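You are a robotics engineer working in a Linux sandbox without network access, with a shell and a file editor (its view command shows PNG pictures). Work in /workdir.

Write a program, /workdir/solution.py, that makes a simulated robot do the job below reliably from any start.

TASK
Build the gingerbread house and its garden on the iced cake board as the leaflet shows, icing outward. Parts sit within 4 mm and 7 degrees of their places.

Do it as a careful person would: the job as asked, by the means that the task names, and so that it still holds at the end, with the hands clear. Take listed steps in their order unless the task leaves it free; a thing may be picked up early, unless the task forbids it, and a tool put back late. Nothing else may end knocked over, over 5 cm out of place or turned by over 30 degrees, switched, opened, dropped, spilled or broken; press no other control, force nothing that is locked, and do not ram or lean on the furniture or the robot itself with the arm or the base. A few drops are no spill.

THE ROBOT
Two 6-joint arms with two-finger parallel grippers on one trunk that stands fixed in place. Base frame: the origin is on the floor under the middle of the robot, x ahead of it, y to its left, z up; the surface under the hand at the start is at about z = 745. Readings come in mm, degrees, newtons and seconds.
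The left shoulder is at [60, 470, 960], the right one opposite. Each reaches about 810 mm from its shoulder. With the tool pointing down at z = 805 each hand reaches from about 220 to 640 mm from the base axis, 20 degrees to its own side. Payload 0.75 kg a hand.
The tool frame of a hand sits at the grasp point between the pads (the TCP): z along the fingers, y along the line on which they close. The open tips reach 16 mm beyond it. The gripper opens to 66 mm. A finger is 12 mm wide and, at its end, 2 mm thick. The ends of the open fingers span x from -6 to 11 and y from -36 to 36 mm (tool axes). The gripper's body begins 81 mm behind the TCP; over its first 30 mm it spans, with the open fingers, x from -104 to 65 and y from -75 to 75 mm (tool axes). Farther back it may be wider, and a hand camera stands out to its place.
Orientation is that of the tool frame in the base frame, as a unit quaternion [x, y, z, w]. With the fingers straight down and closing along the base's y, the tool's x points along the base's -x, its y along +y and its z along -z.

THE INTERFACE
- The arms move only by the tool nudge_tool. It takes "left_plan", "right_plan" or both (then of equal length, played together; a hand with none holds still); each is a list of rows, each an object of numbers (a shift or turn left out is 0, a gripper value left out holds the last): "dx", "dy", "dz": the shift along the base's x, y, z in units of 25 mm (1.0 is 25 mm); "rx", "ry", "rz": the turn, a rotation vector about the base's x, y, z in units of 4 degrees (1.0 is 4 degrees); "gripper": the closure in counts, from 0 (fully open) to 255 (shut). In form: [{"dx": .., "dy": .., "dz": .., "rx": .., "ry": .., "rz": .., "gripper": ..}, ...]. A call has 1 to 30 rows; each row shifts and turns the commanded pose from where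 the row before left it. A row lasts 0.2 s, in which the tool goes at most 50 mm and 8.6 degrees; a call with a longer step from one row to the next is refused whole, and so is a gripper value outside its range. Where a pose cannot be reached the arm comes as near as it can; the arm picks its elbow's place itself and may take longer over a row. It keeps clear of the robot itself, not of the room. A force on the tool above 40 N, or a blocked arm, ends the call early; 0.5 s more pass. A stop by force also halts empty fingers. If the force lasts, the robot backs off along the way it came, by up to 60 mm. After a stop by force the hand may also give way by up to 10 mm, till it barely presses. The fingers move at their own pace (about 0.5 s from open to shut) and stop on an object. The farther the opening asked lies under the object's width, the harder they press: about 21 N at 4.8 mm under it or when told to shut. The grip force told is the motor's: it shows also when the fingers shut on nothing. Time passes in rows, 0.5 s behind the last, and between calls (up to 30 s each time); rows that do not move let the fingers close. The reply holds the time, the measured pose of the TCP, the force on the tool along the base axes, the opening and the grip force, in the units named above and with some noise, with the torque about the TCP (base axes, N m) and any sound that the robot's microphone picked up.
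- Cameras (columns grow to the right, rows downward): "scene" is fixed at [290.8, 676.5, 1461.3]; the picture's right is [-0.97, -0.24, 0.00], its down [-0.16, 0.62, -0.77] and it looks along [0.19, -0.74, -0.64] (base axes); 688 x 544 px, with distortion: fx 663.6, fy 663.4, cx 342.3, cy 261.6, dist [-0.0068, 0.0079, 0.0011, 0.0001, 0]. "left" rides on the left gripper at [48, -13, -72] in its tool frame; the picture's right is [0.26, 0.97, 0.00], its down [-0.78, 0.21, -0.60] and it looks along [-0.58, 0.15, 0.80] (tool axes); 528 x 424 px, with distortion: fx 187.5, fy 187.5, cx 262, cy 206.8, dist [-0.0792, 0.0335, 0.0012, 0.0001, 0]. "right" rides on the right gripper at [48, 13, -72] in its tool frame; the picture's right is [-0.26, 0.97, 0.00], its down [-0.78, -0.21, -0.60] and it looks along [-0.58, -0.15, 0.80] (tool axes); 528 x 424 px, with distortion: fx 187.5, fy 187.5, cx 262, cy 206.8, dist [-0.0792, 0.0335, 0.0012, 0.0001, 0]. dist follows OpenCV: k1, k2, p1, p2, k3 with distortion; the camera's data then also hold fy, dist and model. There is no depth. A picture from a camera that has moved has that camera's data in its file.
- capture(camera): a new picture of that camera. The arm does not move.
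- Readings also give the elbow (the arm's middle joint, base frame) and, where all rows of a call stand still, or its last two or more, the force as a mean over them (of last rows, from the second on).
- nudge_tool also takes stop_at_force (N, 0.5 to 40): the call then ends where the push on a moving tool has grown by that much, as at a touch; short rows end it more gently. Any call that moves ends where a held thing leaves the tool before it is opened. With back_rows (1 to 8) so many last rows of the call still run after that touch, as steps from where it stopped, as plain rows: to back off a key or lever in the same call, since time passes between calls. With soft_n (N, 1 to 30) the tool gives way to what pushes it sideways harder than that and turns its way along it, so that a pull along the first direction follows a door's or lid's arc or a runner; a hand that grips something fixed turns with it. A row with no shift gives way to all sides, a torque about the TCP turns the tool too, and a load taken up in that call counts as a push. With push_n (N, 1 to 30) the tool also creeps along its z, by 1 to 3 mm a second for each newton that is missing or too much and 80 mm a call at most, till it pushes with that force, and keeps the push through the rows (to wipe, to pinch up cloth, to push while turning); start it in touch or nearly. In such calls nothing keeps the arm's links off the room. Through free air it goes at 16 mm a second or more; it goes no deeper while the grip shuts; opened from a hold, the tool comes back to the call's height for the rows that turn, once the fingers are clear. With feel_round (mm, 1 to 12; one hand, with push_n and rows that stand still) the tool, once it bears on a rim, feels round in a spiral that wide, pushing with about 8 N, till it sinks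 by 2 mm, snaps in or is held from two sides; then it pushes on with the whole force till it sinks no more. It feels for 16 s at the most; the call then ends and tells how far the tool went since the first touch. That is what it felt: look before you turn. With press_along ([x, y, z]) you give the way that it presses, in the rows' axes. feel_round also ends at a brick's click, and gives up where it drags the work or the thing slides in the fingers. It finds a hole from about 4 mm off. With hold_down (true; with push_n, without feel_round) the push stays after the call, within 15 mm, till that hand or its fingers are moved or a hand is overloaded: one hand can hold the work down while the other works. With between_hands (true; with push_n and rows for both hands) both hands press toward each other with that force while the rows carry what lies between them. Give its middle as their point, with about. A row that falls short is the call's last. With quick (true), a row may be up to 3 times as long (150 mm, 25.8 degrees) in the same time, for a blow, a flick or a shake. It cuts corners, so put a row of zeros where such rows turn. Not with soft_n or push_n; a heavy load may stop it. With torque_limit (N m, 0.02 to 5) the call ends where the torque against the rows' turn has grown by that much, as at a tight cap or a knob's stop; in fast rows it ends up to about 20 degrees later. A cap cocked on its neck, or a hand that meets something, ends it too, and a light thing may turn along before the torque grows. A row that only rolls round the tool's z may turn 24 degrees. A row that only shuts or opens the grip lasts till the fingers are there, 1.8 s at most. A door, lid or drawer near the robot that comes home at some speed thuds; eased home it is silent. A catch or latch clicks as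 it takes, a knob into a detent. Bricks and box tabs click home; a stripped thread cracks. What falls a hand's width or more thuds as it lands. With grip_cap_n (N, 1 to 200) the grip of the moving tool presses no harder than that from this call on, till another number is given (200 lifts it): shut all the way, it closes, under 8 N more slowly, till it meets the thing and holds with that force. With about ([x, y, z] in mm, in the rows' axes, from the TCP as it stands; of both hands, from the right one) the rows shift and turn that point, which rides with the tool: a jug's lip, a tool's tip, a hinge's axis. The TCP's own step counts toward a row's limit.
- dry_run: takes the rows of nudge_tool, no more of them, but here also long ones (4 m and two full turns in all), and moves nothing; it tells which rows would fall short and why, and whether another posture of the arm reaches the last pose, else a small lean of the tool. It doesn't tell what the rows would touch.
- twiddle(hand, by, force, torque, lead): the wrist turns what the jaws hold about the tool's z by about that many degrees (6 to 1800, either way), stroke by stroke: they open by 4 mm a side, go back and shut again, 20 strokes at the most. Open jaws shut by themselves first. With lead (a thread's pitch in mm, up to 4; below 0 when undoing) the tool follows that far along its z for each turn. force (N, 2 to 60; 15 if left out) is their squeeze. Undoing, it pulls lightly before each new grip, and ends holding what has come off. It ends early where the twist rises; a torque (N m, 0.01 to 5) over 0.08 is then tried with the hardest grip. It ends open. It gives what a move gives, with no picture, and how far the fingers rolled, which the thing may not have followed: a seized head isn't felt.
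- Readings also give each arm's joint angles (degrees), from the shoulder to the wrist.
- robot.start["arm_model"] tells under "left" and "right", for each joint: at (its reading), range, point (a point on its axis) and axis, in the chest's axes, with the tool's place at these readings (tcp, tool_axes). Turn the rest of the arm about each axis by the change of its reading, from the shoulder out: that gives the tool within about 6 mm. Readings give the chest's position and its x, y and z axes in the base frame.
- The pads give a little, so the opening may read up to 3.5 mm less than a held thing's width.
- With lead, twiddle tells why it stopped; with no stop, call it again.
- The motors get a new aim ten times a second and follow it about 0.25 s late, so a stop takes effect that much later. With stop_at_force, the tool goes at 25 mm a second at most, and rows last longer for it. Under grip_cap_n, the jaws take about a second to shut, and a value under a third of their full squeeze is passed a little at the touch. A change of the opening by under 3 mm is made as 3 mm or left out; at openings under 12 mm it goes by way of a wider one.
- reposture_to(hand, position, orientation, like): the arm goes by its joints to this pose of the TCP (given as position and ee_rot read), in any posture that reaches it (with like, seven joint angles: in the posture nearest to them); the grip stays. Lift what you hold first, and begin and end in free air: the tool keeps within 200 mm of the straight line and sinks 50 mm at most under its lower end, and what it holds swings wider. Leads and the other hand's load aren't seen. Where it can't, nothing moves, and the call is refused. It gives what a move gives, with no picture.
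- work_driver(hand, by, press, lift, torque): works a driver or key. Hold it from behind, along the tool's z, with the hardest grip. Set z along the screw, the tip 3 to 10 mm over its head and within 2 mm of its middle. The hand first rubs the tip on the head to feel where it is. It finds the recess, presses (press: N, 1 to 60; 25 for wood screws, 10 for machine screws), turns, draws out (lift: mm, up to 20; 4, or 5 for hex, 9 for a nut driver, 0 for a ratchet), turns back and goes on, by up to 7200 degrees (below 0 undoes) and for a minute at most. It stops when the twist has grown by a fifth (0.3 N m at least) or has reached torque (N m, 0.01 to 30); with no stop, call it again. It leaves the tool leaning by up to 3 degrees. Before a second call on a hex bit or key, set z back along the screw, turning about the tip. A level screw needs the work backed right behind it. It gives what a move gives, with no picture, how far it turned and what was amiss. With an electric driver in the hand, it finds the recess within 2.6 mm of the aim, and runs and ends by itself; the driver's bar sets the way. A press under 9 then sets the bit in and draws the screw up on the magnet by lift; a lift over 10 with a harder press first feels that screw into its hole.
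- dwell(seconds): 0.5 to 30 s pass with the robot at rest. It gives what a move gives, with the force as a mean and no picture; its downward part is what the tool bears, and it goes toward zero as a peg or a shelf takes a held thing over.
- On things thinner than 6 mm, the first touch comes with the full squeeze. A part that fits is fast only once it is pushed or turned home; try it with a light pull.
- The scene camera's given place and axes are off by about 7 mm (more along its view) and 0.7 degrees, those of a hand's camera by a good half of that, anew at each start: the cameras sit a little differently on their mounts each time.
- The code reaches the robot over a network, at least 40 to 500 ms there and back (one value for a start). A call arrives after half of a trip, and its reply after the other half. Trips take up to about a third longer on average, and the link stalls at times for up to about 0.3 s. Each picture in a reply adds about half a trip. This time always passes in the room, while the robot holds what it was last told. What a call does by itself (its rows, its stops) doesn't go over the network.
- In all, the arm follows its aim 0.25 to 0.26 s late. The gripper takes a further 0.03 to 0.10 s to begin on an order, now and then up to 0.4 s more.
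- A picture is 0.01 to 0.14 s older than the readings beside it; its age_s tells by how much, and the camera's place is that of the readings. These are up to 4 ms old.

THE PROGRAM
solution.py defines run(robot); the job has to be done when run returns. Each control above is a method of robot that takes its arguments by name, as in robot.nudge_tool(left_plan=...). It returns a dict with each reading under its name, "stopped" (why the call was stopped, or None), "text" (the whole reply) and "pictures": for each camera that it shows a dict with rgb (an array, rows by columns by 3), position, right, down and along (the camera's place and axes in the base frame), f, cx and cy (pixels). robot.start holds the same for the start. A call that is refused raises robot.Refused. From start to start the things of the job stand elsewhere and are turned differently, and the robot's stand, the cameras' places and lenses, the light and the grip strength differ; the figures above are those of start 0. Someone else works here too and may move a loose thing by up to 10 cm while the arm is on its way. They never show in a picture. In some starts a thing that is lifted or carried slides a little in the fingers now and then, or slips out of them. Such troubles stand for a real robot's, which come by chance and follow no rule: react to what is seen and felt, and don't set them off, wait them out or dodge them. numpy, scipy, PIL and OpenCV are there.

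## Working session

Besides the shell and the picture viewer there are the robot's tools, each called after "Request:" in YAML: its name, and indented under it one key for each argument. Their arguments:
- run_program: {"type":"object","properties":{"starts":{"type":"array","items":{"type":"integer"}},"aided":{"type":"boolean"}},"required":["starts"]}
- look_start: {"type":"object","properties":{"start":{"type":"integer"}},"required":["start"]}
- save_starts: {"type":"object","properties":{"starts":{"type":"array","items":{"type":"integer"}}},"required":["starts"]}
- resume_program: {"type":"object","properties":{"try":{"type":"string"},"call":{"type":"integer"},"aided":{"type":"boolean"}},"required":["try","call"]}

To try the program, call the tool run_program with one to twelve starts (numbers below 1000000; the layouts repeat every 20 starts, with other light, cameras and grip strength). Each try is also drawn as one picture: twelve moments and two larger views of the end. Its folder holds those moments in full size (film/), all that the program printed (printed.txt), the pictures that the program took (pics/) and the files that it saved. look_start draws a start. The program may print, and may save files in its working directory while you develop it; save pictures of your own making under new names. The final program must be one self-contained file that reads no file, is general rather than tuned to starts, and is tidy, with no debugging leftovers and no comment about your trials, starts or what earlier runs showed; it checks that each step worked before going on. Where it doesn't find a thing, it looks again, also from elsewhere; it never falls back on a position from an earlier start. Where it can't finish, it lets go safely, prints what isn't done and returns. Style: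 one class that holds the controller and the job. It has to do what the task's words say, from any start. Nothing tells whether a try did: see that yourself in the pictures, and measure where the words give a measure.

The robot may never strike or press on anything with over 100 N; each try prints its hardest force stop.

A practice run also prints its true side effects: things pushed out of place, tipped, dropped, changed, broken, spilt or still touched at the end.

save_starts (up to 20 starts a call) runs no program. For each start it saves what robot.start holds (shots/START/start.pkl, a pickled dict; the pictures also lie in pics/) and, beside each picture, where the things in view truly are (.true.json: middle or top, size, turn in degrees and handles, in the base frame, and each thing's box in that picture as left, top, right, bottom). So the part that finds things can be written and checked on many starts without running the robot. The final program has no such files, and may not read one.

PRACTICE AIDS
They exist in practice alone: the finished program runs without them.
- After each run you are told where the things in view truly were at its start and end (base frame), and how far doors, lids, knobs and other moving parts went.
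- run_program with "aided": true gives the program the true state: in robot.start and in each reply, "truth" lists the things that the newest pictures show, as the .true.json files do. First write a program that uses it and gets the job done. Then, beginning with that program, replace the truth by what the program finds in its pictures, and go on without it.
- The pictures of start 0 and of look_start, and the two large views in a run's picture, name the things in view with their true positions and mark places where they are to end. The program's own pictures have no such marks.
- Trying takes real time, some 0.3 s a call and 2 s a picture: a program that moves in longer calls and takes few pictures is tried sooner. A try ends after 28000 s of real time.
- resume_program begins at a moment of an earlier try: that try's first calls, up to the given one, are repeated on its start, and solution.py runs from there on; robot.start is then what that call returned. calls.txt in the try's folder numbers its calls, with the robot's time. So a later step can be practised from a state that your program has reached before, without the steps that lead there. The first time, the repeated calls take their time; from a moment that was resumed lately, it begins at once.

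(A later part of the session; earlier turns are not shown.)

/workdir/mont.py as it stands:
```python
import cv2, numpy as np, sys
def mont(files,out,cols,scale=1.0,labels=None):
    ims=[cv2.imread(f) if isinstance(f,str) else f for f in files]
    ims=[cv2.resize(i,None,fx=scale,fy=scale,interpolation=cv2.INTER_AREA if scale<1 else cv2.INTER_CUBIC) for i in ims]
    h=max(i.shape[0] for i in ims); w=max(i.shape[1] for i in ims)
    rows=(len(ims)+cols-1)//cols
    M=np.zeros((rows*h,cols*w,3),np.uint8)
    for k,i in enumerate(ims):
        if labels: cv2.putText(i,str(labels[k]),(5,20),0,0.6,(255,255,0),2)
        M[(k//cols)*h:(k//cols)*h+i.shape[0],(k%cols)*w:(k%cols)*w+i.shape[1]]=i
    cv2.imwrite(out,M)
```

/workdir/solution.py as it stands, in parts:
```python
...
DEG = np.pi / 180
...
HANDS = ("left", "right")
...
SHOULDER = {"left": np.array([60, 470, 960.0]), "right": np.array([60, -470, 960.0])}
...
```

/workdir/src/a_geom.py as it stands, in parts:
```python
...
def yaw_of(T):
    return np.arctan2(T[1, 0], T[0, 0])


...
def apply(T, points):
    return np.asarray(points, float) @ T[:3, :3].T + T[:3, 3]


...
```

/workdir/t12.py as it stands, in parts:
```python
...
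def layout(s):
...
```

```bash
cd /workdir && cat src/f_plan.py t12.py dev.py
```

```text
# ---------------------------------------------------------------- planning
# A grasp is the tool's pose in the part's frame. An option is a grasp by one hand at one pose of the part.

PINCH = np.array([4.3, 0, 11.0])  # the middle of the finger tips' contact, in the tool's frame
PLAY = 9.0  # how much wider than a part the fingers open
HANDOVER_COST = 2.5


def crowd(solids):
    return Record(solids=solids, Ti=np.array([inv(s.T) for s in solids]).reshape(-1, 4, 4),
                  boxes=np.array([s.form.box for s in solids]).reshape(-1, 2, 3).transpose(1, 0, 2))


def slack(movers, things, enough=4.0):
    """By how much the movers keep more than their margins from the table and the things, up to enough."""
    least = enough
    for mover in movers:
        form = mover.form
        least = min(least, np.min(form.balls[:, :3] @ mover.T[2, :3] - form.balls[:, 3]) + mover.T[2, 3] - TABLE - mover.margin)
        T = things.Ti @ mover.T
        rough = box_distance(things.boxes, T[:, :3, :3] @ form.middle + T[:, :3, 3]) - form.radius - mover.margin
        for k in np.argsort(rough):
            if least < -12 or rough[k] >= least:
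                break
            least = room_between(things.solids[k].form, form, T[k], least + mover.margin) - mover.margin
    return least


def strain(arm, tools):
    """What it costs an arm to take tool poses: nothing at ease, and infinitely much out of reach."""
    spare = leeway(inverse(arm.hand, tools) - arm.errors[:6]) / DEG
    cost = np.sum(np.square(np.maximum(1 - spare / [10, 8, 22, 25, 22, 12], 0)) * [1, 1, 2.5, 1, 2, 1], -1)
    return np.where(spare.min(-1) > 0, cost, np.inf)


def sample_grasps(kind, rng, count=2500):
    """Random grasps of a kind of part: their poses, the widths that they grip, their depths and their own costs."""
    form = kind.form
    n = count * 12 if form.slabs else count
    angle, spin, sense = rng.uniform(-np.pi, np.pi, (3, n))
    width, cost = np.full(n, float(kind.width)), np.zeros(n)
    if form.slabs:
        across, along = np.outer(np.sign(sense), Y), np.outer(np.sin(angle), X) - np.outer(np.cos(angle), Z)
        touch = rng.uniform(*form.box, (n, 3)) * [1, 0, 1]
    else:
        across = np.outer(np.cos(spin), X) + np.outer(np.sin(spin), Y)
        if form is STICK:
            angle = np.sign(angle) * np.pi / 2 + sense / 3.3
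        along = np.cross(across, Z) * np.sin(angle)[:, None] - np.outer(np.cos(angle), Z)
        if form is STICK:
            touch = np.outer(rng.uniform(-40, 40, n), Z) - along * 1.5
        elif form is LOLLIPOP:
            stem = (sense > 1) & (np.abs(np.cos(angle)) < 0.65)
            touch = np.where(stem[:, None], np.outer(rng.uniform(-30, -23, n), Z), along)
            width[stem], cost[stem] = 4.4, 0.5
        else:
            touch = kind.centre + along * 0.5 + Z
            cost = np.square(angle / 1.2)
    G = poses(touch, across, along) @ pose(-PINCH)
    depth = np.full(n, kind.width / 2 + 5.0)
    if form.slabs:
        def within(x, z):
            return distance(form, G[:, :3, :3] @ (x, 0, z) + G[:, :3, 3]) < -1
        keep = np.flatnonzero(within(4, 15) & ~within(4, -40))
        G = G[keep]
        keep = np.flatnonzero(within(-1, 15) & within(9, 15) & within(4, 5))[:count]
        G, width = G[keep], width[keep]
        inner = np.array([within(x, z) for z in range(-35, 6, 5) for x in (0.2 * z - 4, 12 - 0.2 * z)])
        depth = 55 - 5 * (np.argmax(np.r_[inner, np.ones((1, len(G)))], 0) // 2)
        cost = 0.15 * np.sum(~inner[-6:], 0) + depth / 100
    elif form is STICK:
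        depth = 6 / np.abs(np.sin(angle)) + 8
    lever = G[:, :3, :3] @ PINCH + G[:, :3, 3] - kind.centre
    return Record(G=G, width=width, depth=depth, lever=lever, cost=cost + np.linalg.norm(lever, axis=1) / 120)


def symmetries(kind):
    """The turns of a part that leave it as it is."""
    if kind.form.slabs:
        return np.array([flat(0, 0, angle, 0) for angle in ((0,) if kind.colour == "ginger" else (0, np.pi))])
    spins = np.array([flat(0, 0, angle, 0) for angle in np.arange(30) * 12 * DEG])
    return np.r_[spins, spins @ pose(R=rot(X * np.pi))] if kind.form is STICK else spins


def backed(tool, by):
    return shifted(tool, -tool[..., :3, 2] * np.asarray(by)[..., None])


def options(arm, kind, grasps, T, way, rise, turns=np.eye(4)[None]):
    """The grasps that an arm can reach on a part at pose T and rise along way from there, cheapest first."""
    tools = (T @ turns)[:, None] @ grasps.G
    cost = np.max([strain(arm, t) for t in (tools, shifted(tools, way * rise), backed(tools, grasps.depth + 14))], 0)
    levers_ = grasps.lever @ (T @ turns)[:, :3, :3].transpose(0, 2, 1)
    cost = cost + grasps.cost + 0.8 * (1 + tools[..., 2, 2]) + np.linalg.norm(np.cross(levers_, way), axis=-1) / 70
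    if not kind.form.slabs and kind.form is not LOLLIPOP:
        cost = np.where(np.abs(tools[..., 2, 1]) < 0.3, cost + 6 * np.abs(tools[..., 2, 1]), np.inf)
    return Record(arm=arm, kind=kind, grasps=grasps, T=T @ turns, way=way, rise=rise, tools=tools, cost=cost, checked={})


def clearance_cost(offer, turn, g, things):
    """What the nearness of other things adds to the cost of an option."""
    if (turn, g) not in offer.checked:
        hand, grasps, tool = offer.arm.hand, offer.grasps, offer.tools[turn, g]
        wide, back = grasps.width[g] + PLAY, grasps.depth[g] + 14
        least = 4.0
        for T, gap in ((tool, wide), (backed(tool, back), wide), (backed(tool, back / 2), wide),
                       (shifted(tool, offer.way * offer.rise), grasps.width[g]), (shifted(tool, offer.way * offer.rise / 2), grasps.width[g])):
            least = slack(hand_solids(hand, T, gap) + arm_solids(hand, inverse(hand, T))[:1], things, least)
            if least < 0:
                break
        if least >= 0:
            least = min(least, room_between(PALMS[hand], offer.kind.form, inv(grasps.G[g]), 10) - 6)
        offer.checked[turn, g] = np.square(1 - least / 4) * 1.2 if least >= 0 else np.inf
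    return offer.checked[turn, g]


def option(offer, turn, g, cost):
    grasps = offer.grasps
    return Record(hand=offer.arm.hand, G=grasps.G[g], width=grasps.width[g], depth=grasps.depth[g], T=offer.T[turn], cost=cost)


def free_options(offer, things, rng, wanted=25, trials=260):
    """A varied choice of an offer's options that touch nothing, cheapest first."""
    found, cost = [], offer.cost.ravel()
    usable = np.flatnonzero(np.isfinite(cost))
    usable = usable[np.argsort(cost[usable] - 0.35 * rng.gumbel(size=len(usable)))]
    ranks = np.unique(np.round(np.geomspace(1, len(usable) + 40, trials * 2)[trials:] - np.sqrt(len(usable) + 40)).astype(int))
    for k in usable[ranks[ranks < len(usable)]]:
        turn, g = np.unravel_index(k, offer.cost.shape)
        total = cost[k] + clearance_cost(offer, turn, g, things)
        if np.isfinite(total):
            found.append(option(offer, turn, g, total))
            if len(found) == wanted:
                break
    return sorted(found, key=lambda o: o.cost)


def direct_options(take, give, things, rng, trials=220):
    """The cheapest pair of options found that take and give a part with one grasp, or None."""
    cost = (take.cost + give.cost).ravel()
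    usable = np.flatnonzero(np.isfinite(cost))
    usable = usable[np.argsort(cost[usable] - 0.1 * rng.gumbel(size=len(usable)))]
    ranks = np.unique(np.round(np.geomspace(1, len(usable) + 40, trials * 2)[trials:] - np.sqrt(len(usable) + 40)).astype(int))
    best, least = None, np.inf
    for k in usable[ranks[ranks < len(usable)]]:
        turn, g = np.unravel_index(k, give.cost.shape)
        if cost[k] < least - 0.1 and np.isfinite(clearance_cost(give, turn, g, things)):
            total = cost[k] + clearance_cost(give, turn, g, things) + clearance_cost(take, 0, g, things)
            if total < least:
                least, best = total, [option(take, 0, g, 0), option(give, turn, g, total)]
    return best


def hands_fit(first, second):
    """Whether the second hand can take a part that the first one holds, and the first one can leave it then."""
    tips = [apply(o.G, PINCH) for o in (first, second)]
    if first.G[:3, 2] @ second.G[:3, 2] > 0.6 or np.linalg.norm(tips[0] - tips[1]) < 16:
        return False
    for still, mover in ((first, second), (second, first)):
        things = crowd(hand_solids(still.hand, still.G, still.width + PLAY))
        for back in (0, mover.depth + 14):
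            if slack(hand_solids(mover.hand, backed(mover.G, back), mover.width + PLAY), things, 6) < 6:
                return False
    return True


def meeting_pose(arms, first, second, things, rng, count=3000):
    """A pose of the part in free air at which both hands have their grasps with ease, or None."""
    T = np.tile(np.eye(4), (count, 1, 1))
    T[:, :3, :3] = Rotation.random(count, random_state=rng).as_matrix()
    T[:, :3, 3] = rng.uniform((340, -90, 960), (450, 90, 1040), (count, 3)) - T[:, :3, :3] @ apply(second.G, PINCH)
    cost = 0
    for o in (first, second):
        cost = cost + strain(arms[o.hand], T @ o.G) + strain(arms[o.hand], backed(T @ o.G, o.depth + 45)) + (1 + (T @ o.G)[:, 2, 2]) ** 2
    for k in np.argsort(cost)[:12]:
        if np.isfinite(cost[k]):
            hands = [hand_solids(o.hand, T[k] @ o.G, 66) for o in (first, second)]
            limbs = [arm_solids(o.hand, inverse(o.hand, T[k] @ o.G)) for o in (first, second)]
            if min(slack(sum(hands + limbs, []), things, 25), slack(limbs[0], crowd(limbs[1] + hands[1]), 25),
                   slack(limbs[1], crowd(hands[0]), 25)) >= 25:
                return T[k]
    return None


def relay_options(arms, kind, takes, gives, things, rng):
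    """The cheapest chain of options found that passes a part from hand to hand, once or twice, or None."""
    def link(first, second):
        if hands_fit(first, second):
            return meeting_pose(arms, first, second, things, rng)
        return None

    pairs = sorted(itertools.product(takes, gives), key=lambda p: p[0].cost + p[1].cost + HANDOVER_COST * (p[0].hand == p[1].hand))
    grasps, tried = sample_grasps(kind, rng, 400), 0
    for first, last in pairs[:500]:
        chain_ = [first, last]
        if first.hand == last.hand:
            tried += 1
            if tried > 6:
                continue
            other = HANDS[first.hand == "left"]
            facing = np.maximum(grasps.G[:, :3, 2] @ first.G[:3, 2], grasps.G[:, :3, 2] @ last.G[:3, 2])
            middles = (Record(hand=other, G=grasps.G[g], width=grasps.width[g], depth=grasps.depth[g])
                       for g in np.argsort(grasps.cost + 3 * np.maximum(facing, -0.1))[:40])
            chain_.insert(1, next((m for m in middles if hands_fit(first, m) and hands_fit(m, last)
                                   and room_between(PALMS[other], kind.form, inv(m.G), 10) > 6), None))
            if chain_[1] is None:
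                continue
        meetings = [link(a, b) for a, b in zip(chain_, chain_[1:])]
        if all(T is not None for T in meetings):
            chain_ = [first] + [Record(**vars(o), meeting=T) for o, T in zip(chain_[1:], meetings)]
            chain_[-1].cost += first.cost + HANDOVER_COST * len(meetings)
            return chain_
    return None


from dev import *
import time
NAME={'gingerbread wall':'wall','door gable':'door gable','window gable':'window gable','gingerbread roof panel':'roof','green tree cookie':'green tree','white tree cookie':'white tree','peppermint stick':'stick','lollipop':'lollipop','red gumdrop':'red gumdrop','yellow gumdrop':'yellow gumdrop','green gumdrop':'green gumdrop'}
def truth_pose(k,t):
    c=np.array(t['centre'],float); y=t['yaw']*DEG
    if k=='stick': return flat(c[0],c[1],y,c[2])@UPRIGHT
    if k=='lollipop': return flat(c[0],c[1],y,c[2])@pose(R=rot(X*t['tilt']*DEG))@pose(Z*20)
    return flat(c[0],c[1],y,745 if 'gum' in k else 753)
def layout(s):
    d={}
    for c in('scene','left','right'):
        for t in json.load(open(f'/workdir/shots/{s}/pics/000_{c}.true.json'))['things']: d.setdefault(t['name'],{})[tuple(t['centre'])]=t
    b=list(d['iced cake board'].values())[0]; B=flat(*b['centre'][:2],b['yaw']*DEG,758)
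    parts=[Record(name=k,T=truth_pose(k,t)) for n,k in NAME.items() for _,t in sorted(d.get(n,{}).items())]
    fixed=[solid(BOARD,B)]
    for hn,(form,items) in HOLDERS.items():
        p=[p for p in parts if p.name==items[0][0]][0]; fixed.append(solid(form,p.T@inv(items[0][1])))
    far=max(apply(B,BOARD.balls[:,:3])[:,0].max()+15,650); fixed.append(solid(LEAFLET,flat(far,B[1,3]-40,-90*DEG)))
    return B,parts,fixed
def tilt(o,T): return np.arccos(-(T@o.G)[2,2])/DEG
if __name__=='__main__':
  for s in map(int,sys.argv[1:]):
    B,parts,fixed=layout(s); rng=np.random.default_rng(0); arms={h:Record(hand=h,errors=np.zeros(12)) for h in HANDS}; out=[]; t0=time.time(); done=set()
    if not any(p.name=='green gumdrop' for p in parts): parts.append(Record(name='green gumdrop',T=flat(250,-400,0)))
    for name,places in STEPS:
        kind=KINDS[name]
        for place in sorted(places,key=lambda P:-min(np.linalg.norm((B@P)[:3,3]-SHOULDER[h]) for h in HANDS)):
            p=[p for p in parts if p.name==name and id(p) not in done][0]; done.add(id(p))
            things=crowd(fixed+[solid(KINDS[x.name].form,x.T) for x in parts if x is not p]); g=sample_grasps(kind,rng); way=(B@place)[:3,:3]@kind.way
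            T=shifted(B@place,way*kind.drop)
            take={h:options(arms[h],kind,g,p.T,Z,32) for h in HANDS}; give={h:options(arms[h],kind,g,T,way,kind.clear+12,symmetries(kind)) for h in HANDS}
            plans=[direct_options(take[h],give[h],things,rng) for h in HANDS]; plans=[x for x in plans if x]; nt=ng=''
            if not plans or min(x[-1].cost for x in plans)>5.5:
                tk=sum((free_options(take[h],things,rng) for h in HANDS),[]); gv=sum((free_options(give[h],things,rng) for h in HANDS),[]); nt,ng=len(tk),len(gv)
                r=relay_options(arms,kind,tk,gv,things,rng)
                if r: plans.append(r)
            if plans:
                c=min(plans,key=lambda x:x[-1].cost); hs=''.join(o.hand[0] for o in c) if hasattr(c[-1],'meeting') else c[0].hand[0]
                out.append('%s:%s%.0f/%.0f'%(name[:2],hs.upper(),c[-1].cost,tilt(c[-1],c[-1].T)))
            else: out.append(f'{name[:2]}:FAIL({nt},{ng})')
            p.T=B@place
    print(s,'%.0fs'%(time.time()-t0),' '.join(out),flush=True)
import glob, pickle, json, os, sys
def _load(parts):
    for f in parts: exec(compile(open(f).read(),f,'exec'),globals())
_load([f for f in sorted(glob.glob('/workdir/src/*.py'))])
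np.set_printoptions(precision=2,suppress=True,linewidth=190)
def draw(view,bodies,s=2,col=(0,255,255),pts=None):
    "bodies: list of (form,T)"
    im=cv2.resize(view.rgb[...,::-1].clip(0,255).astype('uint8'),None,fx=s,fy=s,interpolation=cv2.INTER_CUBIC)
    for form,T in bodies:
        e=apply(inv(T),view.T[:3,3]); rows,_=outline(form,e)
        for a,b,_ in rows:
            n=int(np.linalg.norm(b-a)/1.0)+2; P=apply(T,np.linspace(a,b,n)); d=P-view.T[:3,3]; L=np.linalg.norm(d,axis=1); d/=L[:,None]
            ok=np.ones(n,bool)
            for f2,T2 in bodies: ok&=cast(f2,apply(inv(T2),view.T[:3,3]),d@T2[:3,:3])>L-3
            uv=project(view,P); ok&=inside(view,uv,0)
            for u in ((uv[ok]+.5)*s-.5).round().astype(int): im[min(u[1],im.shape[0]-1),min(u[0],im.shape[1]-1)]=col
    if pts is not None:
        for u in ((pts+.5)*s-.5).round().astype(int): cv2.circle(im,tuple(map(int,u)),1,(255,0,0),-1)
    return im
def shots(run,cam=None):
    "list of (view, reply-with-readings, tag) from an exploration log"
    out=[]; last=None
    for t,o in pickle.load(open(f'/workdir/runs/{run}/log.pkl','rb')):
        if 'time_s' in o: last=o
        for c,p in o['pictures'].items():
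            if cam in(None,c): v=make_view(p); v.cam=c; v.read=last; v.tag=t; v.truth=o.get('truth'); out.append(v)
    return out
from mont import mont
def read_angles(o,h):
    q=np.delete(o[h+'_joint angles'],2)*JOINT_SIGN[h]*DEG
    return q
def offline(run,start):
    "calibrates from an exploration log; gives Record with belief, arms, board, views"
    o=pickle.load(open(f'/workdir/shots/{start}/start.pkl','rb')); V=shots(run); b=new_belief(); W=Record(belief=b,arms={},views=V,M={},start=o,bodies=[],gap={h:66 for h in HANDS})
    t=json.load(open(f'/workdir/shots/{start}/pics/000_scene.true.json'))['things']; W.truth={}
    for x in t+[x for v in V for x in (v.truth or [])]: 
        if not any(np.linalg.norm(np.subtract(y['centre'],x['centre']))<3 for y in W.truth.setdefault(x['name'],[])): W.truth[x['name']].append(x)
    t=W.truth['iced cake board'][0]
    W.board=new_frame(b,flat(*t['centre'][:2],t['yaw']*DEG,758),six([.3,.3,1],[0,0,.3]),form=BOARD,colour='icing'); W.bodies.append(W.board)
    for h in HANDS:
        v=make_view(o['pictures'][h]); q=read_angles(o,h); W.M[h]=inv(forward(h,q))@v.T; a=W.arms[h]=new_arm(b,h,q,W.M[h]); v.frame=a.camera
        F=[new_frame(b,pose((0,s*o[h+'_finger_gap']/2,0)),six(0,0),a.tool,colour='finger',form=FINGERS[s]) for s in(-1,1)]
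        g=fit(b,v,F,lambda:[],(8,4,2.5),(9,6,4,2.5,1.5))
    def scene(): 
        S=[solid(x.form,world(x),x.colour,x) for x in W.bodies]
        for h,a in W.arms.items(): S+=hand_solids(h,world(a.tool),W.gap[h])+arm_solids(h,true_angles(a,a.q))
        return S
    def setup(v):
        for h,a in W.arms.items():
            q=read_angles(v.read,h); W.gap[h]=v.read[h+'_finger_gap']
            if h==v.cam:
                if not hasattr(v,'given'): v.given=v.T
                q=inverse(h,v.given@inv(W.M[h])); v.frame=a.camera
            set_angles(b,a,q)
        v.T=world(v.frame)
    W.scene=scene; W.setup=setup
    for v in V:
        if v.cam=='scene': continue
        setup(v); kept=snapshot(b); d=doubt(b,W.board,v.frame)
        g=fit(b,v,[W.board],scene,(8,4,2.5),(7,5,3.5,2.5,1.5) if d>3 else ()); n,m=support(g); v.sup=(round(d,1),n,m)
        if n<30 or n<.5*m: restore(b,kept)
    return W
```

```bash
cd /workdir && cat src/c_vision.py src/cc_belief.py src/d_fit.py
```

```text
# ---------------------------------------------------------------- cameras

def camera_pose(picture):
    u, _, vt = np.linalg.svd(np.array([picture["right"], picture["down"], picture["along"]], float).T)
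    return pose(picture["position"], u @ vt)


def make_view(picture):
    K = np.array([[picture["f"], 0, picture["cx"]], [0, picture.get("fy", picture["f"]), picture["cy"]], [0, 0, 1.0]])
    rgb = np.asarray(picture["rgb"], np.float32)
    return Record(rgb=rgb, tones=tone(cv2.GaussianBlur(rgb, (0, 0), 0.7)), maps={}, K=K, T=camera_pose(picture),
                  dist=np.array(picture.get("dist", np.zeros(5)), float))


def to_pixels(view, c):
    """Pixels of points given in the camera's axes; those out of the lens's field land far outside."""
    depth = np.maximum(c[:, 2], 1e-6)
    x, y = c[:, 0] / depth, c[:, 1] / depth
    r = np.minimum(x * x + y * y, 9.0)
    k1, k2, p1, p2, k3 = view.dist
    gain = 1 + r * (k1 + r * (k2 + r * k3))
    u = x * gain + 2 * p1 * x * y + p2 * (r + 2 * x * x)
    v = y * gain + p1 * (r + 2 * y * y) + 2 * p2 * x * y
    return np.clip(np.stack([u * view.K[0, 0] + view.K[0, 2], v * view.K[1, 1] + view.K[1, 2]], 1), -2e4, 2e4)


def project(view, points):
    return to_pixels(view, apply(inv(view.T), np.reshape(points, (-1, 3))))


def rays(view, pixels):
    pixels = np.asarray(pixels, float).reshape(-1, 1, 2)
    n = cv2.undistortPointsIter(pixels, view.K, view.dist, None, None, (1, 12, 0)).reshape(-1, 2)
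    return unit(np.c_[n, np.ones(len(n))]) @ view.T[:3, :3].T


def on_level(view, pixels, z):
    d = rays(view, pixels)
    return view.T[:3, 3] + d * ((z - view.T[2, 3]) / np.minimum(d[:, 2], -1e-3))[:, None]


def inside(view, pixels, margin=2):
    h, w = view.rgb.shape[:2]
    u, v = pixels[..., 0], pixels[..., 1]
    return (u >= margin) & (v >= margin) & (u <= w - 1 - margin) & (v <= h - 1 - margin)


def lookup(image, pixels):
    """Values of an image at an array of pixels, interpolated."""
    maps = pixels.reshape(-1, 2).astype(np.float32)
    padded = np.zeros((-(-max(len(maps), 1) // 512) * 512, 2), np.float32)
    padded[:len(maps)] = maps
    values = cv2.remap(image, padded.reshape(-1, 512, 2), None, cv2.INTER_LINEAR, borderMode=cv2.BORDER_REPLICATE)
    return values.reshape((-1,) + image.shape[2:])[:len(maps)].reshape(pixels.shape[:-1] + image.shape[2:])



# ---------------------------------------------------------------- the belief
# All poses are frames in one Kalman filter. A frame hangs on a parent; a tool's frame hangs on its arm, whose joints
# truly stand off their readings by a fixed amount and by a sag that grows with gravity's lever.

def new_belief():
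    return Record(frames=[], arms=[], P=np.zeros((0, 0)))


def new_unknowns(belief, sigma):
    belief.P = block_diag(belief.P, np.diag(np.square(sigma)))
    return slice(len(belief.P) - len(sigma), len(belief.P))


def six(shift, turn):
    """Deviations for a frame from those of its place (mm) and its turn (degrees)."""
    return np.r_[np.ones(3) * shift, np.ones(3) * turn * DEG]


TOOL_NOISE = six(0.7, 0.15)


def new_frame(belief, T, sigma, parent=None, arm=None, **more):
    belief.frames.append(Record(T=T, parent=parent, arm=arm, at=new_unknowns(belief, sigma), **more))
    return belief.frames[-1]


def new_arm(belief, hand, q, mount):
    arm = Record(hand=hand, q=q, errors=np.zeros(12), at=new_unknowns(belief, DEG * np.r_[1.5, 1, 1, 3, 3, 3, 0, .7, .7, 1, 1, 0]))
    arm.tool = new_frame(belief, np.eye(4), TOOL_NOISE, arm=arm)
    arm.camera = new_frame(belief, mount, six(4, 0.4), arm.tool)
    belief.arms.append(arm)
    return arm


def levers(hand, q):
    """Gravity's lever about each joint, in half metres."""
    T, points, axes = chain(hand, q)
    return np.sum(axes * np.cross(T[:3, 3] - T[:3, 2] * 110 - points, -Z), 1) / 500


def true_angles(arm, q):
    return q + arm.errors[:6] + arm.errors[6:] * levers(arm.hand, q)


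def world(f):
    if f.arm:
        return forward(f.arm.hand, true_angles(f.arm, f.arm.q)) @ f.T
    return f.T if f.parent is None else world(f.parent) @ f.T


def adjoint(T):
    """Turns a small nudge of a frame at pose T into the same motion in the axes that T is given in."""
    A = np.zeros((6, 6))
    A[:3, :3] = A[3:, 3:] = T[:3, :3]
    A[:3, 3:] = np.cross(T[:3, 3], T[:3, :3].T).T
    return A


def sensitivity(belief, f):
    """How a frame moves in the base axes with each unknown."""
    if f is None:
        return np.zeros((6, len(belief.P)))
    J = sensitivity(belief, f.parent)
    J[:, f.at] = adjoint(world(f))
    if f.arm:
        _, points, axes = chain(f.arm.hand, true_angles(f.arm, f.arm.q))
        twists = np.c_[np.cross(points, axes), axes].T
        J[:, f.arm.at] = np.c_[twists, twists * levers(f.arm.hand, f.arm.q)]
    return J


def relative_sensitivity(belief, f, other):
    """How a frame is nudged against another one with each unknown."""
    return adjoint(inv(world(f))) @ (sensitivity(belief, f) - sensitivity(belief, other))


def doubt(belief, f, other, points=((0, 0, 0),)):
    """The largest deviation (mm) of points of a frame against another frame."""
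    J = relative_sensitivity(belief, f, other)
    S = J @ belief.P @ J.T
    moves = [adjoint(pose(-np.array(p, float)))[:3] for p in points]
    return max(np.sqrt(np.linalg.eigvalsh(A @ S @ A.T)[-1]) for A in moves)


def shift_belief(belief, step):
    for f in belief.frames:
        if step[f.at].any():
            f.T = nudged(f.T, step[f.at])
    for arm in belief.arms:
        arm.errors = arm.errors + step[arm.at]


def snapshot(belief):
    return [f.T for f in belief.frames], [arm.errors for arm in belief.arms], belief.P.copy()


def restore(belief, kept):
    for f, T in zip(belief.frames, kept[0]):
        f.T = T
    for arm, errors in zip(belief.arms, kept[1]):
        arm.errors = errors
    belief.P = kept[2].copy()


def loosen(belief, f, sigma, keep=1.0):
    """Adds doubt to a frame, and keeps only that share of what tied it to the rest."""
    belief.P[f.at] *= keep
    belief.P[:, f.at] *= keep
    belief.P[f.at, f.at] += np.diag(np.square(sigma))


def set_frame(belief, f, T, sigma, parent=None):
    f.T, f.parent = T, parent
    loosen(belief, f, sigma, 0)


def hang(belief, f, parent):
    """Gives a frame a new parent without moving it."""
    A = np.eye(len(belief.P))
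    A[f.at] = relative_sensitivity(belief, f, parent)
    belief.P = A @ belief.P @ A.T
    f.T, f.parent = (world(f) if parent is None else inv(world(parent)) @ world(f)), parent


def set_angles(belief, arm, q):
    """New readings; what was learnt of the tool's local error fades as the arm moves on."""
    keep = np.exp(-np.linalg.norm(q - arm.q) / (40 * DEG))
    arm.q, arm.tool.T = q, between(np.eye(4), arm.tool.T, keep)
    loosen(belief, arm.tool, TOOL_NOISE * np.sqrt(1 - keep ** 2), keep)


def angles_for(arm, T):
    """The readings at which the tool truly has pose T."""
    q = inverse(arm.hand, T @ inv(arm.tool.T)) - arm.errors[:6]
    return q - arm.errors[6:] * levers(arm.hand, q)


# ---------------------------------------------------------------- fitting shapes to pictures
# A body is a frame with a shape. The scene lists all that may hide it: records of a shape, its pose and its colour.

def tone(rgb):
    """Redness, blueness and brightness, as logarithms."""
    log = np.log(rgb + 10)
    return np.stack([log[..., 0] - log[..., 1], log[..., 2] - log[..., 1], log.mean(-1)], -1)


def unlike(tones, colour):
    """How many deviations the tones lie from a colour."""
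    if colour == "stripes":
        return np.minimum(unlike(tones, "red"), unlike(tones, "white"))
    mean, deviation, slope = COLOURS[colour]
    d = tones - np.array(mean, np.float32)
    return np.sqrt(((d[..., 0] - slope[0] * d[..., 2]) / deviation[0]) ** 2
                   + ((d[..., 1] - slope[1] * d[..., 0]) / deviation[1]) ** 2 + (d[..., 2] / deviation[2]) ** 2)


def likeness(view, colour, blur=0):
    """A map of how well each pixel has the colour, from 0 to 1."""
    if (colour, blur) not in view.maps:
        view.maps[colour, blur] = (cv2.GaussianBlur(likeness(view, colour), (0, 0), blur) if blur
                                   else np.clip((3.8 - unlike(view.tones, colour)) / 1.6, 0, 1).astype(np.float32))
    return view.maps[colour, blur]


def first_hit(view, scene, d):
    """Depth and index of the thing that each ray from the camera meets first."""
    depths = np.full((len(scene) + 1, len(d)), 1e9)
    for row, thing in zip(depths, scene):
        row[:] = cast(thing.form, apply(inv(thing.T), view.T[:3, 3]), d @ thing.T[:3, :3])
    return depths.min(0), depths.argmin(0)


def visible_edges(view, body, scene, spacing=3.5):
    """Points on the body's outline that the view should show against another colour."""
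    T = world(body)
    eye = apply(inv(T), view.T[:3, 3])
    rows, colours = outline(body.form, eye)
    length = np.linalg.norm(rows[:, 1] - rows[:, 0], axis=1)
    points, which, share = dotted(rows[:, 0], rows[:, 1], 0.8)
    along = unit(rows[:, 1] - rows[:, 0])[which]
    uv = project(view, apply(T, points))
    tangent = project(view, apply(T, points + along * 0.1)) - uv
    scale = np.linalg.norm(tangent, axis=1) * 10
    run = np.cumsum(np.where(inside(view, uv, 4), scale * (length / np.bincount(which))[which], 0))
    corner = np.minimum(share, 1 - share) * length[which] * scale
    keep = np.flatnonzero((np.diff(run // spacing, prepend=0) > 0) & ((corner > 1.2) | (length[which] < 6)))
    points, uv, which, along = points[keep], uv[keep], which[keep], along[keep]
    out = np.cross(along, points - eye)
    out = unit(out * np.sign(np.sum(out * rows[which, 2], 1))[:, None])
    normal = unit(tangent[keep])[:, ::-1] * [1, -1]
    normal *= np.sign(np.sum(normal * (project(view, apply(T, points + out * 0.1)) - uv), 1))[:, None]
    colours, reach = colours[which], np.linalg.norm(points - eye, axis=1)
    keep = cast(body.form, eye, unit(points + out * 0.15 - eye)) > reach - 2.5
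    others = [thing for thing in scene if thing.body is not body]
    if others and keep.any():
        depth, hit = first_hit(view, others, rays(view, np.concatenate([uv + 3 * normal, uv - 2.5 * normal])))
        behind = np.array([thing.colour for thing in others] + [""])[hit[:len(uv)]]
        keep &= (depth[:len(uv)] > reach - 3) & (depth[len(uv):] > reach - 3)
        keep &= (behind != colours) | (depth[:len(uv)] < reach + 1) & (colours != body.colour)
    return Record(body=body, points=points[keep], uv=uv[keep], normal=normal[keep], colours=colours[keep])


def measure_edges(view, edges, reach):
    """Looks along each outline point's normal for the step out of its colour."""
    steps = np.arange(-2 * reach - 4, 2 * reach + 5) / 2
    path = edges.uv[:, None] + steps[:, None] * edges.normal[:, None]
    aside = edges.normal[:, None, ::-1] * [0.8, -0.8]
    profile = (lookup(view.rgb, path + aside) + lookup(view.rgb, path - aside)) / 2
    tones = tone(profile)
    slope = np.linalg.norm(profile[:, 2:] - profile[:, :-2], axis=2)
    off = np.zeros(tones.shape[:2], np.float32)
    for colour in np.unique(edges.colours):
        off[edges.colours == colour] = unlike(tones[edges.colours == colour], colour)
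    inner, outer = off[:, 1:-7], off[:, 7:-1]
    contrast = np.linalg.norm((tones[:, 7:-1] - tones[:, 1:-7]) * np.float32([2, 2, 1]), axis=2)
    before, peak, after = slope[:, 2:-4], slope[:, 3:-3], slope[:, 4:-2]
    merit = (np.clip((4.6 - inner) / 1.5, 0, 1) * np.clip((outer - inner + 0.3) / 1.2, 0, 1) * np.clip((contrast - 0.07) / 0.2, 0, 1)
             * (peak >= before) * (peak > after) * inside(view, path[:, 4:-4]))
    strength = np.sqrt(peak / np.maximum((peak * (merit > 0)).max(1, keepdims=True), 1e-6))
    best = np.argmax(merit * strength * np.exp(-np.square(steps[4:-4] / reach)), 1)
    rows = np.arange(len(best))
    b, p, a = before[rows, best], peak[rows, best], after[rows, best]
    shift = steps[4:-4][best] + 0.25 * (a - b) / np.maximum(2 * p - a - b, 1e-6)
    edges.merit = merit[rows, best]
    edges.found = edges.uv + np.where(edges.merit > 0, shift, 0)[:, None] * edges.normal
    return edges


def misses(view, edges):
    """How far each found edge lies from the outline (pixels), and how the outline moves as the body is nudged."""
    p = edges.points
    uv = np.split(project(view, apply(world(edges.body), np.concatenate([p, p + X * 0.05, p + Y * 0.05, p + Z * 0.05]))), 4)
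    gradient = np.stack([np.sum((moved - uv[0]) * edges.normal, 1) * 20 for moved in uv[1:]], 1)
    return np.sum((edges.found - uv[0]) * edges.normal, 1), np.c_[gradient, np.cross(p, gradient)]


def edge_equations(view, edges, tolerance):
    """Robust normal equations for the body's nudge; all its edges may be seen a little too far out or in."""
    miss, J = misses(view, edges)
    J = lifted(J, 1)
    weight = edges.merit / (1 + (miss / tolerance) ** 2) ** 2 / (1.2 * tolerance) ** 2
    H, g = J.T @ (J * weight[:, None]), J.T @ (miss * weight)
    share = H[:6, 6] / (H[6, 6] + 1 / 0.2 ** 2)
    return H[:6, :6] - np.outer(share, H[6, :6]), g[:6] - share * g[6]


def fit(belief, view, bodies, scene, reaches=(8, 4, 2.5), blurs=()):
    """Corrects the belief so that the bodies' outlines lie on the view's edges; gives the edges of each body."""
    view.T = world(view.frame)
    total = search(belief, view, bodies, scene(), blurs) if blurs else np.zeros(len(belief.P))
    groups = []
    for reach in reaches:
        things = scene()
        groups = [visible_edges(view, body, things, 3.5 if reach < 5 else 5) for body in bodies]
        groups = [measure_edges(view, edges, reach) for edges in groups if len(edges.uv) > 2]
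        if not groups:
            return []
        J = np.concatenate([relative_sensitivity(belief, edges.body, view.frame) for edges in groups])
        PJ = belief.P @ J.T
        S = J @ PJ + np.diag(np.tile(six(0.12, 0.08) ** 2, len(groups)))
        for share in (0.8, 0.5, 0.35, 0.3):
            H, g = zip(*[edge_equations(view, edges, max(reach * share, 0.8)) for edges in groups])
            H = block_diag(*H)
            gain = np.linalg.solve((H @ S + np.eye(len(S))).T, PJ.T).T
            step = gain @ (np.concatenate(g) + H @ J @ total) - total
            shift_belief(belief, step)
            total += step
            view.T = world(view.frame)
    belief.P = belief.P - gain @ H @ PJ.T
    belief.P = (belief.P + belief.P.T) / 2
    for edges in groups:
        edges.good = (edges.merit > 0.2) & (np.abs(misses(view, edges)[0]) < 1.3)
    return groups


def support(groups, body=None):
    """How many outline points were found where the fit has them, and how many were looked for."""
    good = np.concatenate([edges.good for edges in groups if body is None or edges.body is body] + [np.zeros(0, bool)])
    return int(good.sum()), len(good)


def agreement(view, edges, steps, blur):
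    """For each trial nudge of a body: how well its outline then parts its colours from the rest."""
    p = edges.points @ Rotation.from_rotvec(steps[:, 3:]).as_matrix().transpose(0, 2, 1) + steps[:, None, :3]
    uv = project(view, apply(world(edges.body), p.reshape(-1, 3))).reshape(len(steps), -1, 2)
    total = np.zeros(len(steps))
    for colour in np.unique(edges.colours):
        pick = edges.colours == colour
        image, step = likeness(view, colour, blur), edges.normal[pick] * (blur + 0.7)
        total += np.sum((lookup(image, uv[:, pick] - step) - lookup(image, uv[:, pick] + step)) * inside(view, uv[:, pick]), 1)
    return total


def search(belief, view, bodies, scene, blurs, count=400):
    """Shifts the belief, within its doubt, to where the bodies' colours fit best, by ever narrower random trials."""
    groups = [edges for edges in (visible_edges(view, body, scene, 9) for body in bodies) if len(edges.uv)]
    if not groups:
        return np.zeros(len(belief.P))
    J = np.concatenate([relative_sensitivity(belief, edges.body, view.frame) for edges in groups])
    scale = np.tile([1, 1, 1, 60, 60, 60], len(groups))[:, None]
    values, vectors = np.linalg.eigh(J * scale @ belief.P @ (J * scale).T)
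    wide = values >= min(0.5, values[-1])
    modes = belief.P @ (J * scale).T @ (vectors[:, wide] / np.sqrt(values[wide]))
    rng, n = np.random.default_rng(0), wide.sum()
    best, spread = np.zeros((1, n)), np.eye(n)
    for blur in blurs:
        trials = np.r_[best, best[rng.integers(len(best), size=count)] + rng.standard_normal((count, n)) @ np.linalg.cholesky(spread).T]
        steps = np.split(trials @ (J @ modes).T, len(groups), 1)
        score = sum(agreement(view, edges, step, blur) for edges, step in zip(groups, steps)) - 0.1 * np.sum(trials ** 2, 1)
        best = trials[np.argsort(-score)[:12]]
        spread = 0.2 * spread + 0.25 * np.atleast_2d(np.cov(best.T))
    shift_belief(belief, modes @ best[0])
    view.T = world(view.frame)
    return modes @ best[0]
```

```bash
cd /workdir && cat solution.py | head -150; ls runs; ls start0/pics; cat mont.py
```

```text
"""Builds the gingerbread house and its garden on the iced cake board."""
import itertools
from types import SimpleNamespace as Record

import cv2
import numpy as np
from scipy.spatial.transform import Rotation

# Lengths are in mm and angles in radians. A pose is a 4 x 4 matrix.
DEG = np.pi / 180
X, Y, Z = np.eye(3)
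TABLE = 745.0
HANDS = ("left", "right")


# ---------------------------------------------------------------- poses

def unit(v):
    return v / np.maximum(np.linalg.norm(v, axis=-1, keepdims=True), 1e-12)


def wrap(angle):
    return (angle + np.pi) % (2 * np.pi) - np.pi


def rot(vector):
    return cv2.Rodrigues(np.asarray(vector, float))[0]


def rotvec(R):
    return Rotation.from_matrix(R).as_rotvec()


def pose(p=(0, 0, 0), R=None):
    T = np.eye(4)
    T[:3, 3] = p
    if R is not None:
        T[:3, :3] = R
    return T


def flat(x, y, yaw, z=TABLE):
    return pose((x, y, z), rot(Z * yaw))


def yaw_of(T):
    return np.arctan2(T[1, 0], T[0, 0])


def inv(T):
    return pose(-T[:3, :3].T @ T[:3, 3], T[:3, :3].T)


def apply(T, points):
    return np.asarray(points, float) @ T[:3, :3].T + T[:3, 3]


def shifted(T, by):
    return pose(T[:3, 3] + by, T[:3, :3])


def nudged(T, step):
    """The pose shifted and turned by a six-vector given in its own axes."""
    return T @ pose(step[:3], rot(step[3:]))


def offset(A, B):
    """The six-vector that nudges A to B."""
    D = inv(A) @ B
    return np.r_[D[:3, 3], rotvec(D[:3, :3])]


def apart(A, B):
    step = offset(A, B)
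    return np.linalg.norm(step[:3]), np.linalg.norm(step[3:])


def between(A, B, share):
    return nudged(A, offset(A, B) * share)


# ---------------------------------------------------------------- arm kinematics

UPPER, ELBOW_BEND, FORE, HAND = np.hypot(300, 60), np.arctan2(60, 300), 300.0, 200.0
SHOULDER = {"left": np.array([60, 470, 960.0]), "right": np.array([60, -470, 960.0])}
JOINT_SIGN = {"left": np.array([-1, 1, 1, -1, 1, -1.0]), "right": np.ones(6)}


def chain(hand, q):
    """Tool pose, and a point and the axis of each joint."""
    R1 = rot(Z * q[0])
    R3 = R1 @ rot(Y * (q[1] + q[2]))
    R4 = R3 @ rot(Z * q[3])
    R = R4 @ rot(Y * q[4]) @ rot(Z * q[5])
    shoulder = SHOULDER[hand]
    elbow = shoulder + R1 @ rot(Y * (q[1] + ELBOW_BEND)) @ Z * UPPER
    wrist = elbow + R3[:, 2] * FORE
    points = np.array([shoulder, shoulder, elbow, wrist, wrist, wrist])
    axes = np.array([Z, R1[:, 1], R1[:, 1], R3[:, 2], R4[:, 1], R[:, 2]])
    return pose(wrist + R[:, 2] * HAND, R), points, axes


def forward(hand, q):
    return chain(hand, q)[0]


def inverse(hand, T, flip=False):
    """Joint angles for a tool pose, or None beyond reach."""
    w = T[:3, 3] - T[:3, 2] * HAND - SHOULDER[hand]
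    cosine = (w @ w - UPPER ** 2 - FORE ** 2) / (2 * UPPER * FORE)
    if abs(cosine) > 1:
        return None
    bend, heading = np.arccos(cosine), np.arctan2(w[1], w[0])
    lean = np.arctan2(np.hypot(w[0], w[1]), w[2]) - np.arctan2(FORE * np.sin(bend), UPPER + FORE * cosine)
    M = (rot(Z * heading) @ rot(Y * (lean + bend))).T @ T[:3, :3]
    s = -1 if flip else 1
    return np.array([heading, lean - ELBOW_BEND, bend + ELBOW_BEND, np.arctan2(s * M[1, 2], s * M[0, 2]),
                     s * np.arccos(np.clip(M[2, 2], -1, 1)), np.arctan2(s * M[2, 1], -s * M[2, 0])])


import numpy as np, pickle, cv2
from scipy.spatial.transform import Rotation as Rot
class Ex:
    def __init__(s,robot):
        s.r=robot; s.last=robot.start; s.log=[]; s.n=0
        s.cmd={h:s.pose(h) for h in('left','right')}
    def pose(s,h):
        return np.array(s.last[h+'_position'],float),Rot.from_quat(s.last[h+'_ee_rot']).as_matrix()
    def note(s,tag,o):
        s.last={**s.last,**o}
        s.log.append((tag,{k:v for k,v in o.items()}))
    def go(s,h,p,R=None,grip=None,v=30,w=6,**kw):
        p0,R0=s.cmd[h]; R=R0 if R is None else R; p=np.array(p,float)
        rv=Rot.from_matrix(R@R0.T).as_rotvec(degrees=True)
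        n=int(max(1,np.ceil(np.linalg.norm(p-p0)/v),np.ceil(np.linalg.norm(rv)/w)))
        d=(p-p0)/n/25; q=rv/n/4
        row=dict(dx=d[0],dy=d[1],dz=d[2],rx=q[0],ry=q[1],rz=q[2]); row={k:float(x) for k,x in row.items()}
        if grip is not None: row['gripper']=grip
        while n>0:
            o=s.r.nudge_tool(**{h+'_plan':[row]*min(n,30)},**kw); n-=30
            s.note('go',o)
        s.cmd[h]=(p,R); pm,Rm=s.pose(h)
        print(h,'t',o['time_s'],'cmd',p.round(1),'err',(pm-p).round(1),Rot.from_matrix(Rm@R.T).as_rotvec(degrees=True).round(1),'F',o[h+'_contact_force'],'gap',o[h+'_finger_gap'],o['stopped'],list(o['pictures']))
        return o
    def cap(s,c,tag=''):
        o=s.r.capture(camera=c); s.note('cap:'+c+':'+tag,o); return o
    def save(s):
        pickle.dump(s.log,open('log.pkl','wb'))
def ori(head=0,tilt=0,roll=0):
    "tool leaning outward by tilt toward heading head; roll about tool z"
002_start1
003_start0
004_start0
005_start12
005_start6
005_start9
006_start12
006_start19
006_start6
006_start9
000_left.json
000_left.png
000_right.json
000_right.png
000_scene.json
000_scene.png
import cv2, numpy as np, sys
def mont(files,out,cols,scale=1.0,labels=None):
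    ims=[cv2.imread(f) if isinstance(f,str) else f for f in files]
    ims=[cv2.resize(i,None,fx=scale,fy=scale,interpolation=cv2.INTER_AREA if scale<1 else cv2.INTER_CUBIC) for i in ims]
    h=max(i.shape[0] for i in ims); w=max(i.shape[1] for i in ims)
    rows=(len(ims)+cols-1)//cols
    M=np.zeros((rows*h,cols*w,3),np.uint8)
    for k,i in enumerate(ims):
        if labels: cv2.putText(i,str(labels[k]),(5,20),0,0.6,(255,255,0),2)
        M[(k//cols)*h:(k//cols)*h+i.shape[0],(k%cols)*w:(k%cols)*w+i.shape[1]]=i
    cv2.imwrite(out,M)
```

View /workdir/start0/pics/000_scene.png

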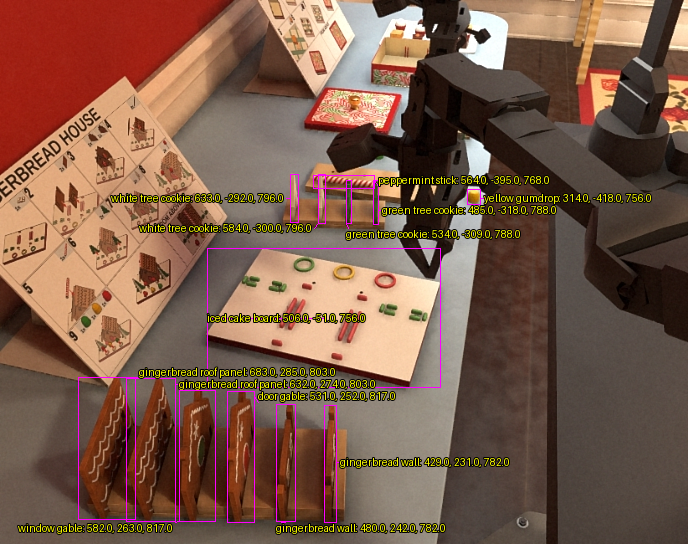

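```bash
cd /workdir && cat > t13.py <<'E'
from t12 import *
for s in range(20):
    B,parts,fixed=layout(s); out=[]
    for name,places in STEPS:
        for P in places:
            p=apply(B@P,KINDS[name].centre); d={h:np.linalg.norm(p-SHOULDER[h]) for h in HANDS}; h=min(d,key=d.get)
            out.append('%s%d'%(h[0],d[h]))
    print('%2d (%d,%4d,%4d)'%(s,B[0,3],B[1,3],yaw_of(B)/DEG),' '.join(out))
print([n for n,p in STEPS for _ in p])
for s in range(20):
    B,parts,fixed=layout(s); out=[]
    for p in parts:
        c=apply(p.T,KINDS[p.name].centre); d={h:np.linalg.norm(c-SHOULDER[h]) for h in HANDS}; h=min(d,key=d.get); out.append('%s:%s%d'%(p.name[:2],h[0],d[h]))
    print(s,' '.join(out))
E
OMP_NUM_THREADS=1 python t13.py
```

```text
 0 (506, -51,  -4) r631 r689 r621 l651 r620 r670 r639 r553 r705 r551 r703 r572 r628 r538 r585 r637
 1 (452,  55,-180) l649 l591 l581 r614 l629 l579 l598 l666 l514 l665 l512 l589 l533 l599 l547 l500
 2 (513, -57, -99) r691 r624 r623 r680 r671 r614 r637 l635 r543 l633 r541 r638 r575 l616 r596 r541
 3 (488,-112, -90) r636 r582 r568 r636 r616 r570 r586 l645 r507 l643 r505 r573 r521 r581 r532 r488
 4 (448,  34,  86) r605 l556 l611 l552 r596 l544 l565 r584 l555 r583 l553 r652 l615 r662 l674 l634
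 5 (452,  86,-167) l625 l580 l558 l632 l606 l567 l579 l629 l509 l627 l507 l557 l513 l560 l517 l480
 6 (434, -19,   8) l591 l637 r596 l570 l579 l618 l591 r522 r687 r520 r685 r548 r608 r514 r566 r621
 7 (502, -19, -29) l630 r696 r637 l657 l622 r681 l653 l586 r675 l584 r673 r598 r618 r568 r583 r605
 8 (534,  25,  91) r653 l620 l676 l616 r644 l609 l631 r649 l618 r648 l616 r712 l679 r729 l738 l697
 9 (431,  -3,   2) l575 l629 r605 l561 l563 l609 l579 r542 r686 r540 r685 r557 r610 r523 r568 r618
10 (482,  63,-178) l664 l605 l596 r641 l645 l594 l613 l682 l527 l681 l525 l604 l548 l615 l562 l514
11 (503,  12, -87) l649 r670 l646 l705 l640 r661 l662 l569 r591 l567 r589 l597 r614 l563 l616 r578
12 (444, -25, 104) r563 l597 r616 r548 r550 l588 r566 r576 l562 r574 l560 r628 l633 r653 r685 l635
13 (429, -84, 169) r562 r513 r564 r494 r541 r498 r511 r644 r531 r642 r529 r617 r579 r670 r636 l588
14 (582, -45,  88) r642 l700 r698 r635 r632 r684 r652 r645 l700 r643 l698 r704 r753 r724 r763 l779
15 (531, -94,  90) r576 r633 r630 r565 r564 r613 r581 r583 l688 r582 l687 r639 r684 r662 r697 r737
16 (480,  22, 164) r662 l618 l626 r597 r644 l608 r621 l728 l537 l727 l535 l647 l578 l668 l606 l547
17 (484,  46,-121) l646 r651 l606 l690 l632 r643 l634 l592 r579 l590 r577 l568 l586 l539 l552 l573
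18 (510,-134, -88) r638 r590 r571 r643 r619 r578 r592 r644 r518 r643 r516 r571 r525 r575 r530 r491
19 (447,  30, 108) r605 l558 l609 l579 r594 l548 l578 r619 l523 r618 l521 l662 l593 r697 l652 l596
['wall', 'wall', 'door gable', 'window gable', 'roof', 'roof', 'stick', 'green tree', 'green tree', 'white tree', 'white tree', 'lollipop', 'lollipop', 'red gumdrop', 'yellow gumdrop', 'green gumdrop']
0 wa:l474 wa:l510 do:l541 wi:l582 ro:l624 ro:l668 gr:r487 gr:r532 wh:r578 wh:r625 st:r544 lo:r363 lo:r424 re:r408 ye:r330
1 wa:l386 wa:l431 do:l469 wi:l517 ro:l566 ro:l616 gr:r469 gr:r505 wh:r541 wh:r581 st:r517 lo:r458 lo:r682 re:r601 ye:r344
2 wa:l453 wa:l499 do:l538 wi:l586 ro:l636 ro:l684 gr:r395 gr:r435 wh:r474 wh:r518 st:r524 lo:r338 lo:r640 re:r405 ye:r564
3 wa:l381 wa:l419 do:l452 wi:l496 ro:l542 ro:l589 gr:r396 gr:r440 wh:r483 wh:r529 st:r493 lo:r412 lo:r701 re:r353 ye:r315
4 wa:l356 wa:l396 do:l430 wi:l475 ro:l523 ro:l571 gr:r486 gr:r529 wh:r572 wh:r617 st:r592 lo:r315 lo:r401 re:r316 ye:r533
5 wa:l366 wa:l405 do:l438 wi:l481 ro:l528 ro:l575 gr:r500 gr:r546 wh:r591 wh:r638 st:r467 lo:r471 lo:r697 re:r502 ye:r479
6 wa:l398 wa:l420 do:l437 wi:l469 ro:l504 ro:l542 gr:r453 gr:r493 wh:r531 wh:r574 st:r506 lo:r380 lo:r734 re:r328 ye:r438
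7 wa:l403 wa:l439 do:l469 wi:l511 ro:l554 ro:l600 gr:r435 gr:r481 wh:r525 wh:r573 st:r544 lo:r597 lo:r685 re:r393 ye:r340
8 wa:l413 wa:l459 do:l498 wi:l546 ro:l595 ro:l645 gr:r495 gr:r532 wh:r570 wh:r611 st:r508 lo:r582 lo:r687 re:r425 ye:r515
9 wa:l381 wa:l422 do:l458 wi:l504 ro:l551 ro:l599 gr:r477 gr:r517 wh:r556 wh:r599 st:r481 lo:r336 lo:r603 re:r507 ye:r368
10 wa:l393 wa:l438 do:l477 wi:l524 ro:l575 ro:l624 gr:r382 gr:r424 wh:r464 wh:r508 st:r539 lo:r634 lo:r592 re:r347 ye:r690
11 wa:l412 wa:l438 do:l459 wi:l493 ro:l530 ro:l570 gr:r531 gr:r567 wh:r605 wh:r646 st:r533 lo:r744 lo:r666 re:r431 ye:r513
12 wa:l407 wa:l448 do:l483 wi:l528 ro:l575 ro:l622 gr:r409 gr:r443 wh:r475 wh:r514 st:r503 lo:r364 lo:r611 re:r513 ye:r344
13 wa:l430 wa:l461 do:l487 wi:l526 ro:l566 ro:l608 gr:r452 gr:r497 wh:r542 wh:r590 st:r489 lo:r436 lo:r601 re:r596 ye:r310
14 wa:l403 wa:l433 do:l459 wi:l496 ro:l537 ro:l579 gr:r469 gr:r509 wh:r548 wh:r591 st:r567 lo:r443 lo:r345 re:r686 ye:r558
15 wa:l371 wa:l415 do:l452 wi:l499 ro:l548 ro:l597 gr:r432 gr:r476 wh:r518 wh:r564 st:r498 lo:r454 lo:r448 re:r636 ye:r457
16 wa:l408 wa:l437 do:l462 wi:l499 ro:l540 ro:l581 gr:r512 gr:r548 wh:r583 wh:r623 st:r578 lo:r393 lo:r447 re:r675 ye:r355
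17 wa:l442 wa:l490 do:l532 wi:l582 ro:l632 ro:l683 gr:r510 gr:r552 wh:r593 wh:r637 st:r554 lo:r423 lo:r664 re:r371 ye:r499
18 wa:l448 wa:l491 do:l527 wi:l572 ro:l620 ro:l667 gr:r432 gr:r476 wh:r519 wh:r565 st:r536 lo:r691 lo:r655 re:r575 ye:r345
19 wa:l362 wa:l398 do:l429 wi:l473 ro:l518 ro:l564 gr:r449 gr:r480 wh:r513 wh:r550 st:r508 lo:r553 lo:r686 re:r375 ye:r617
```

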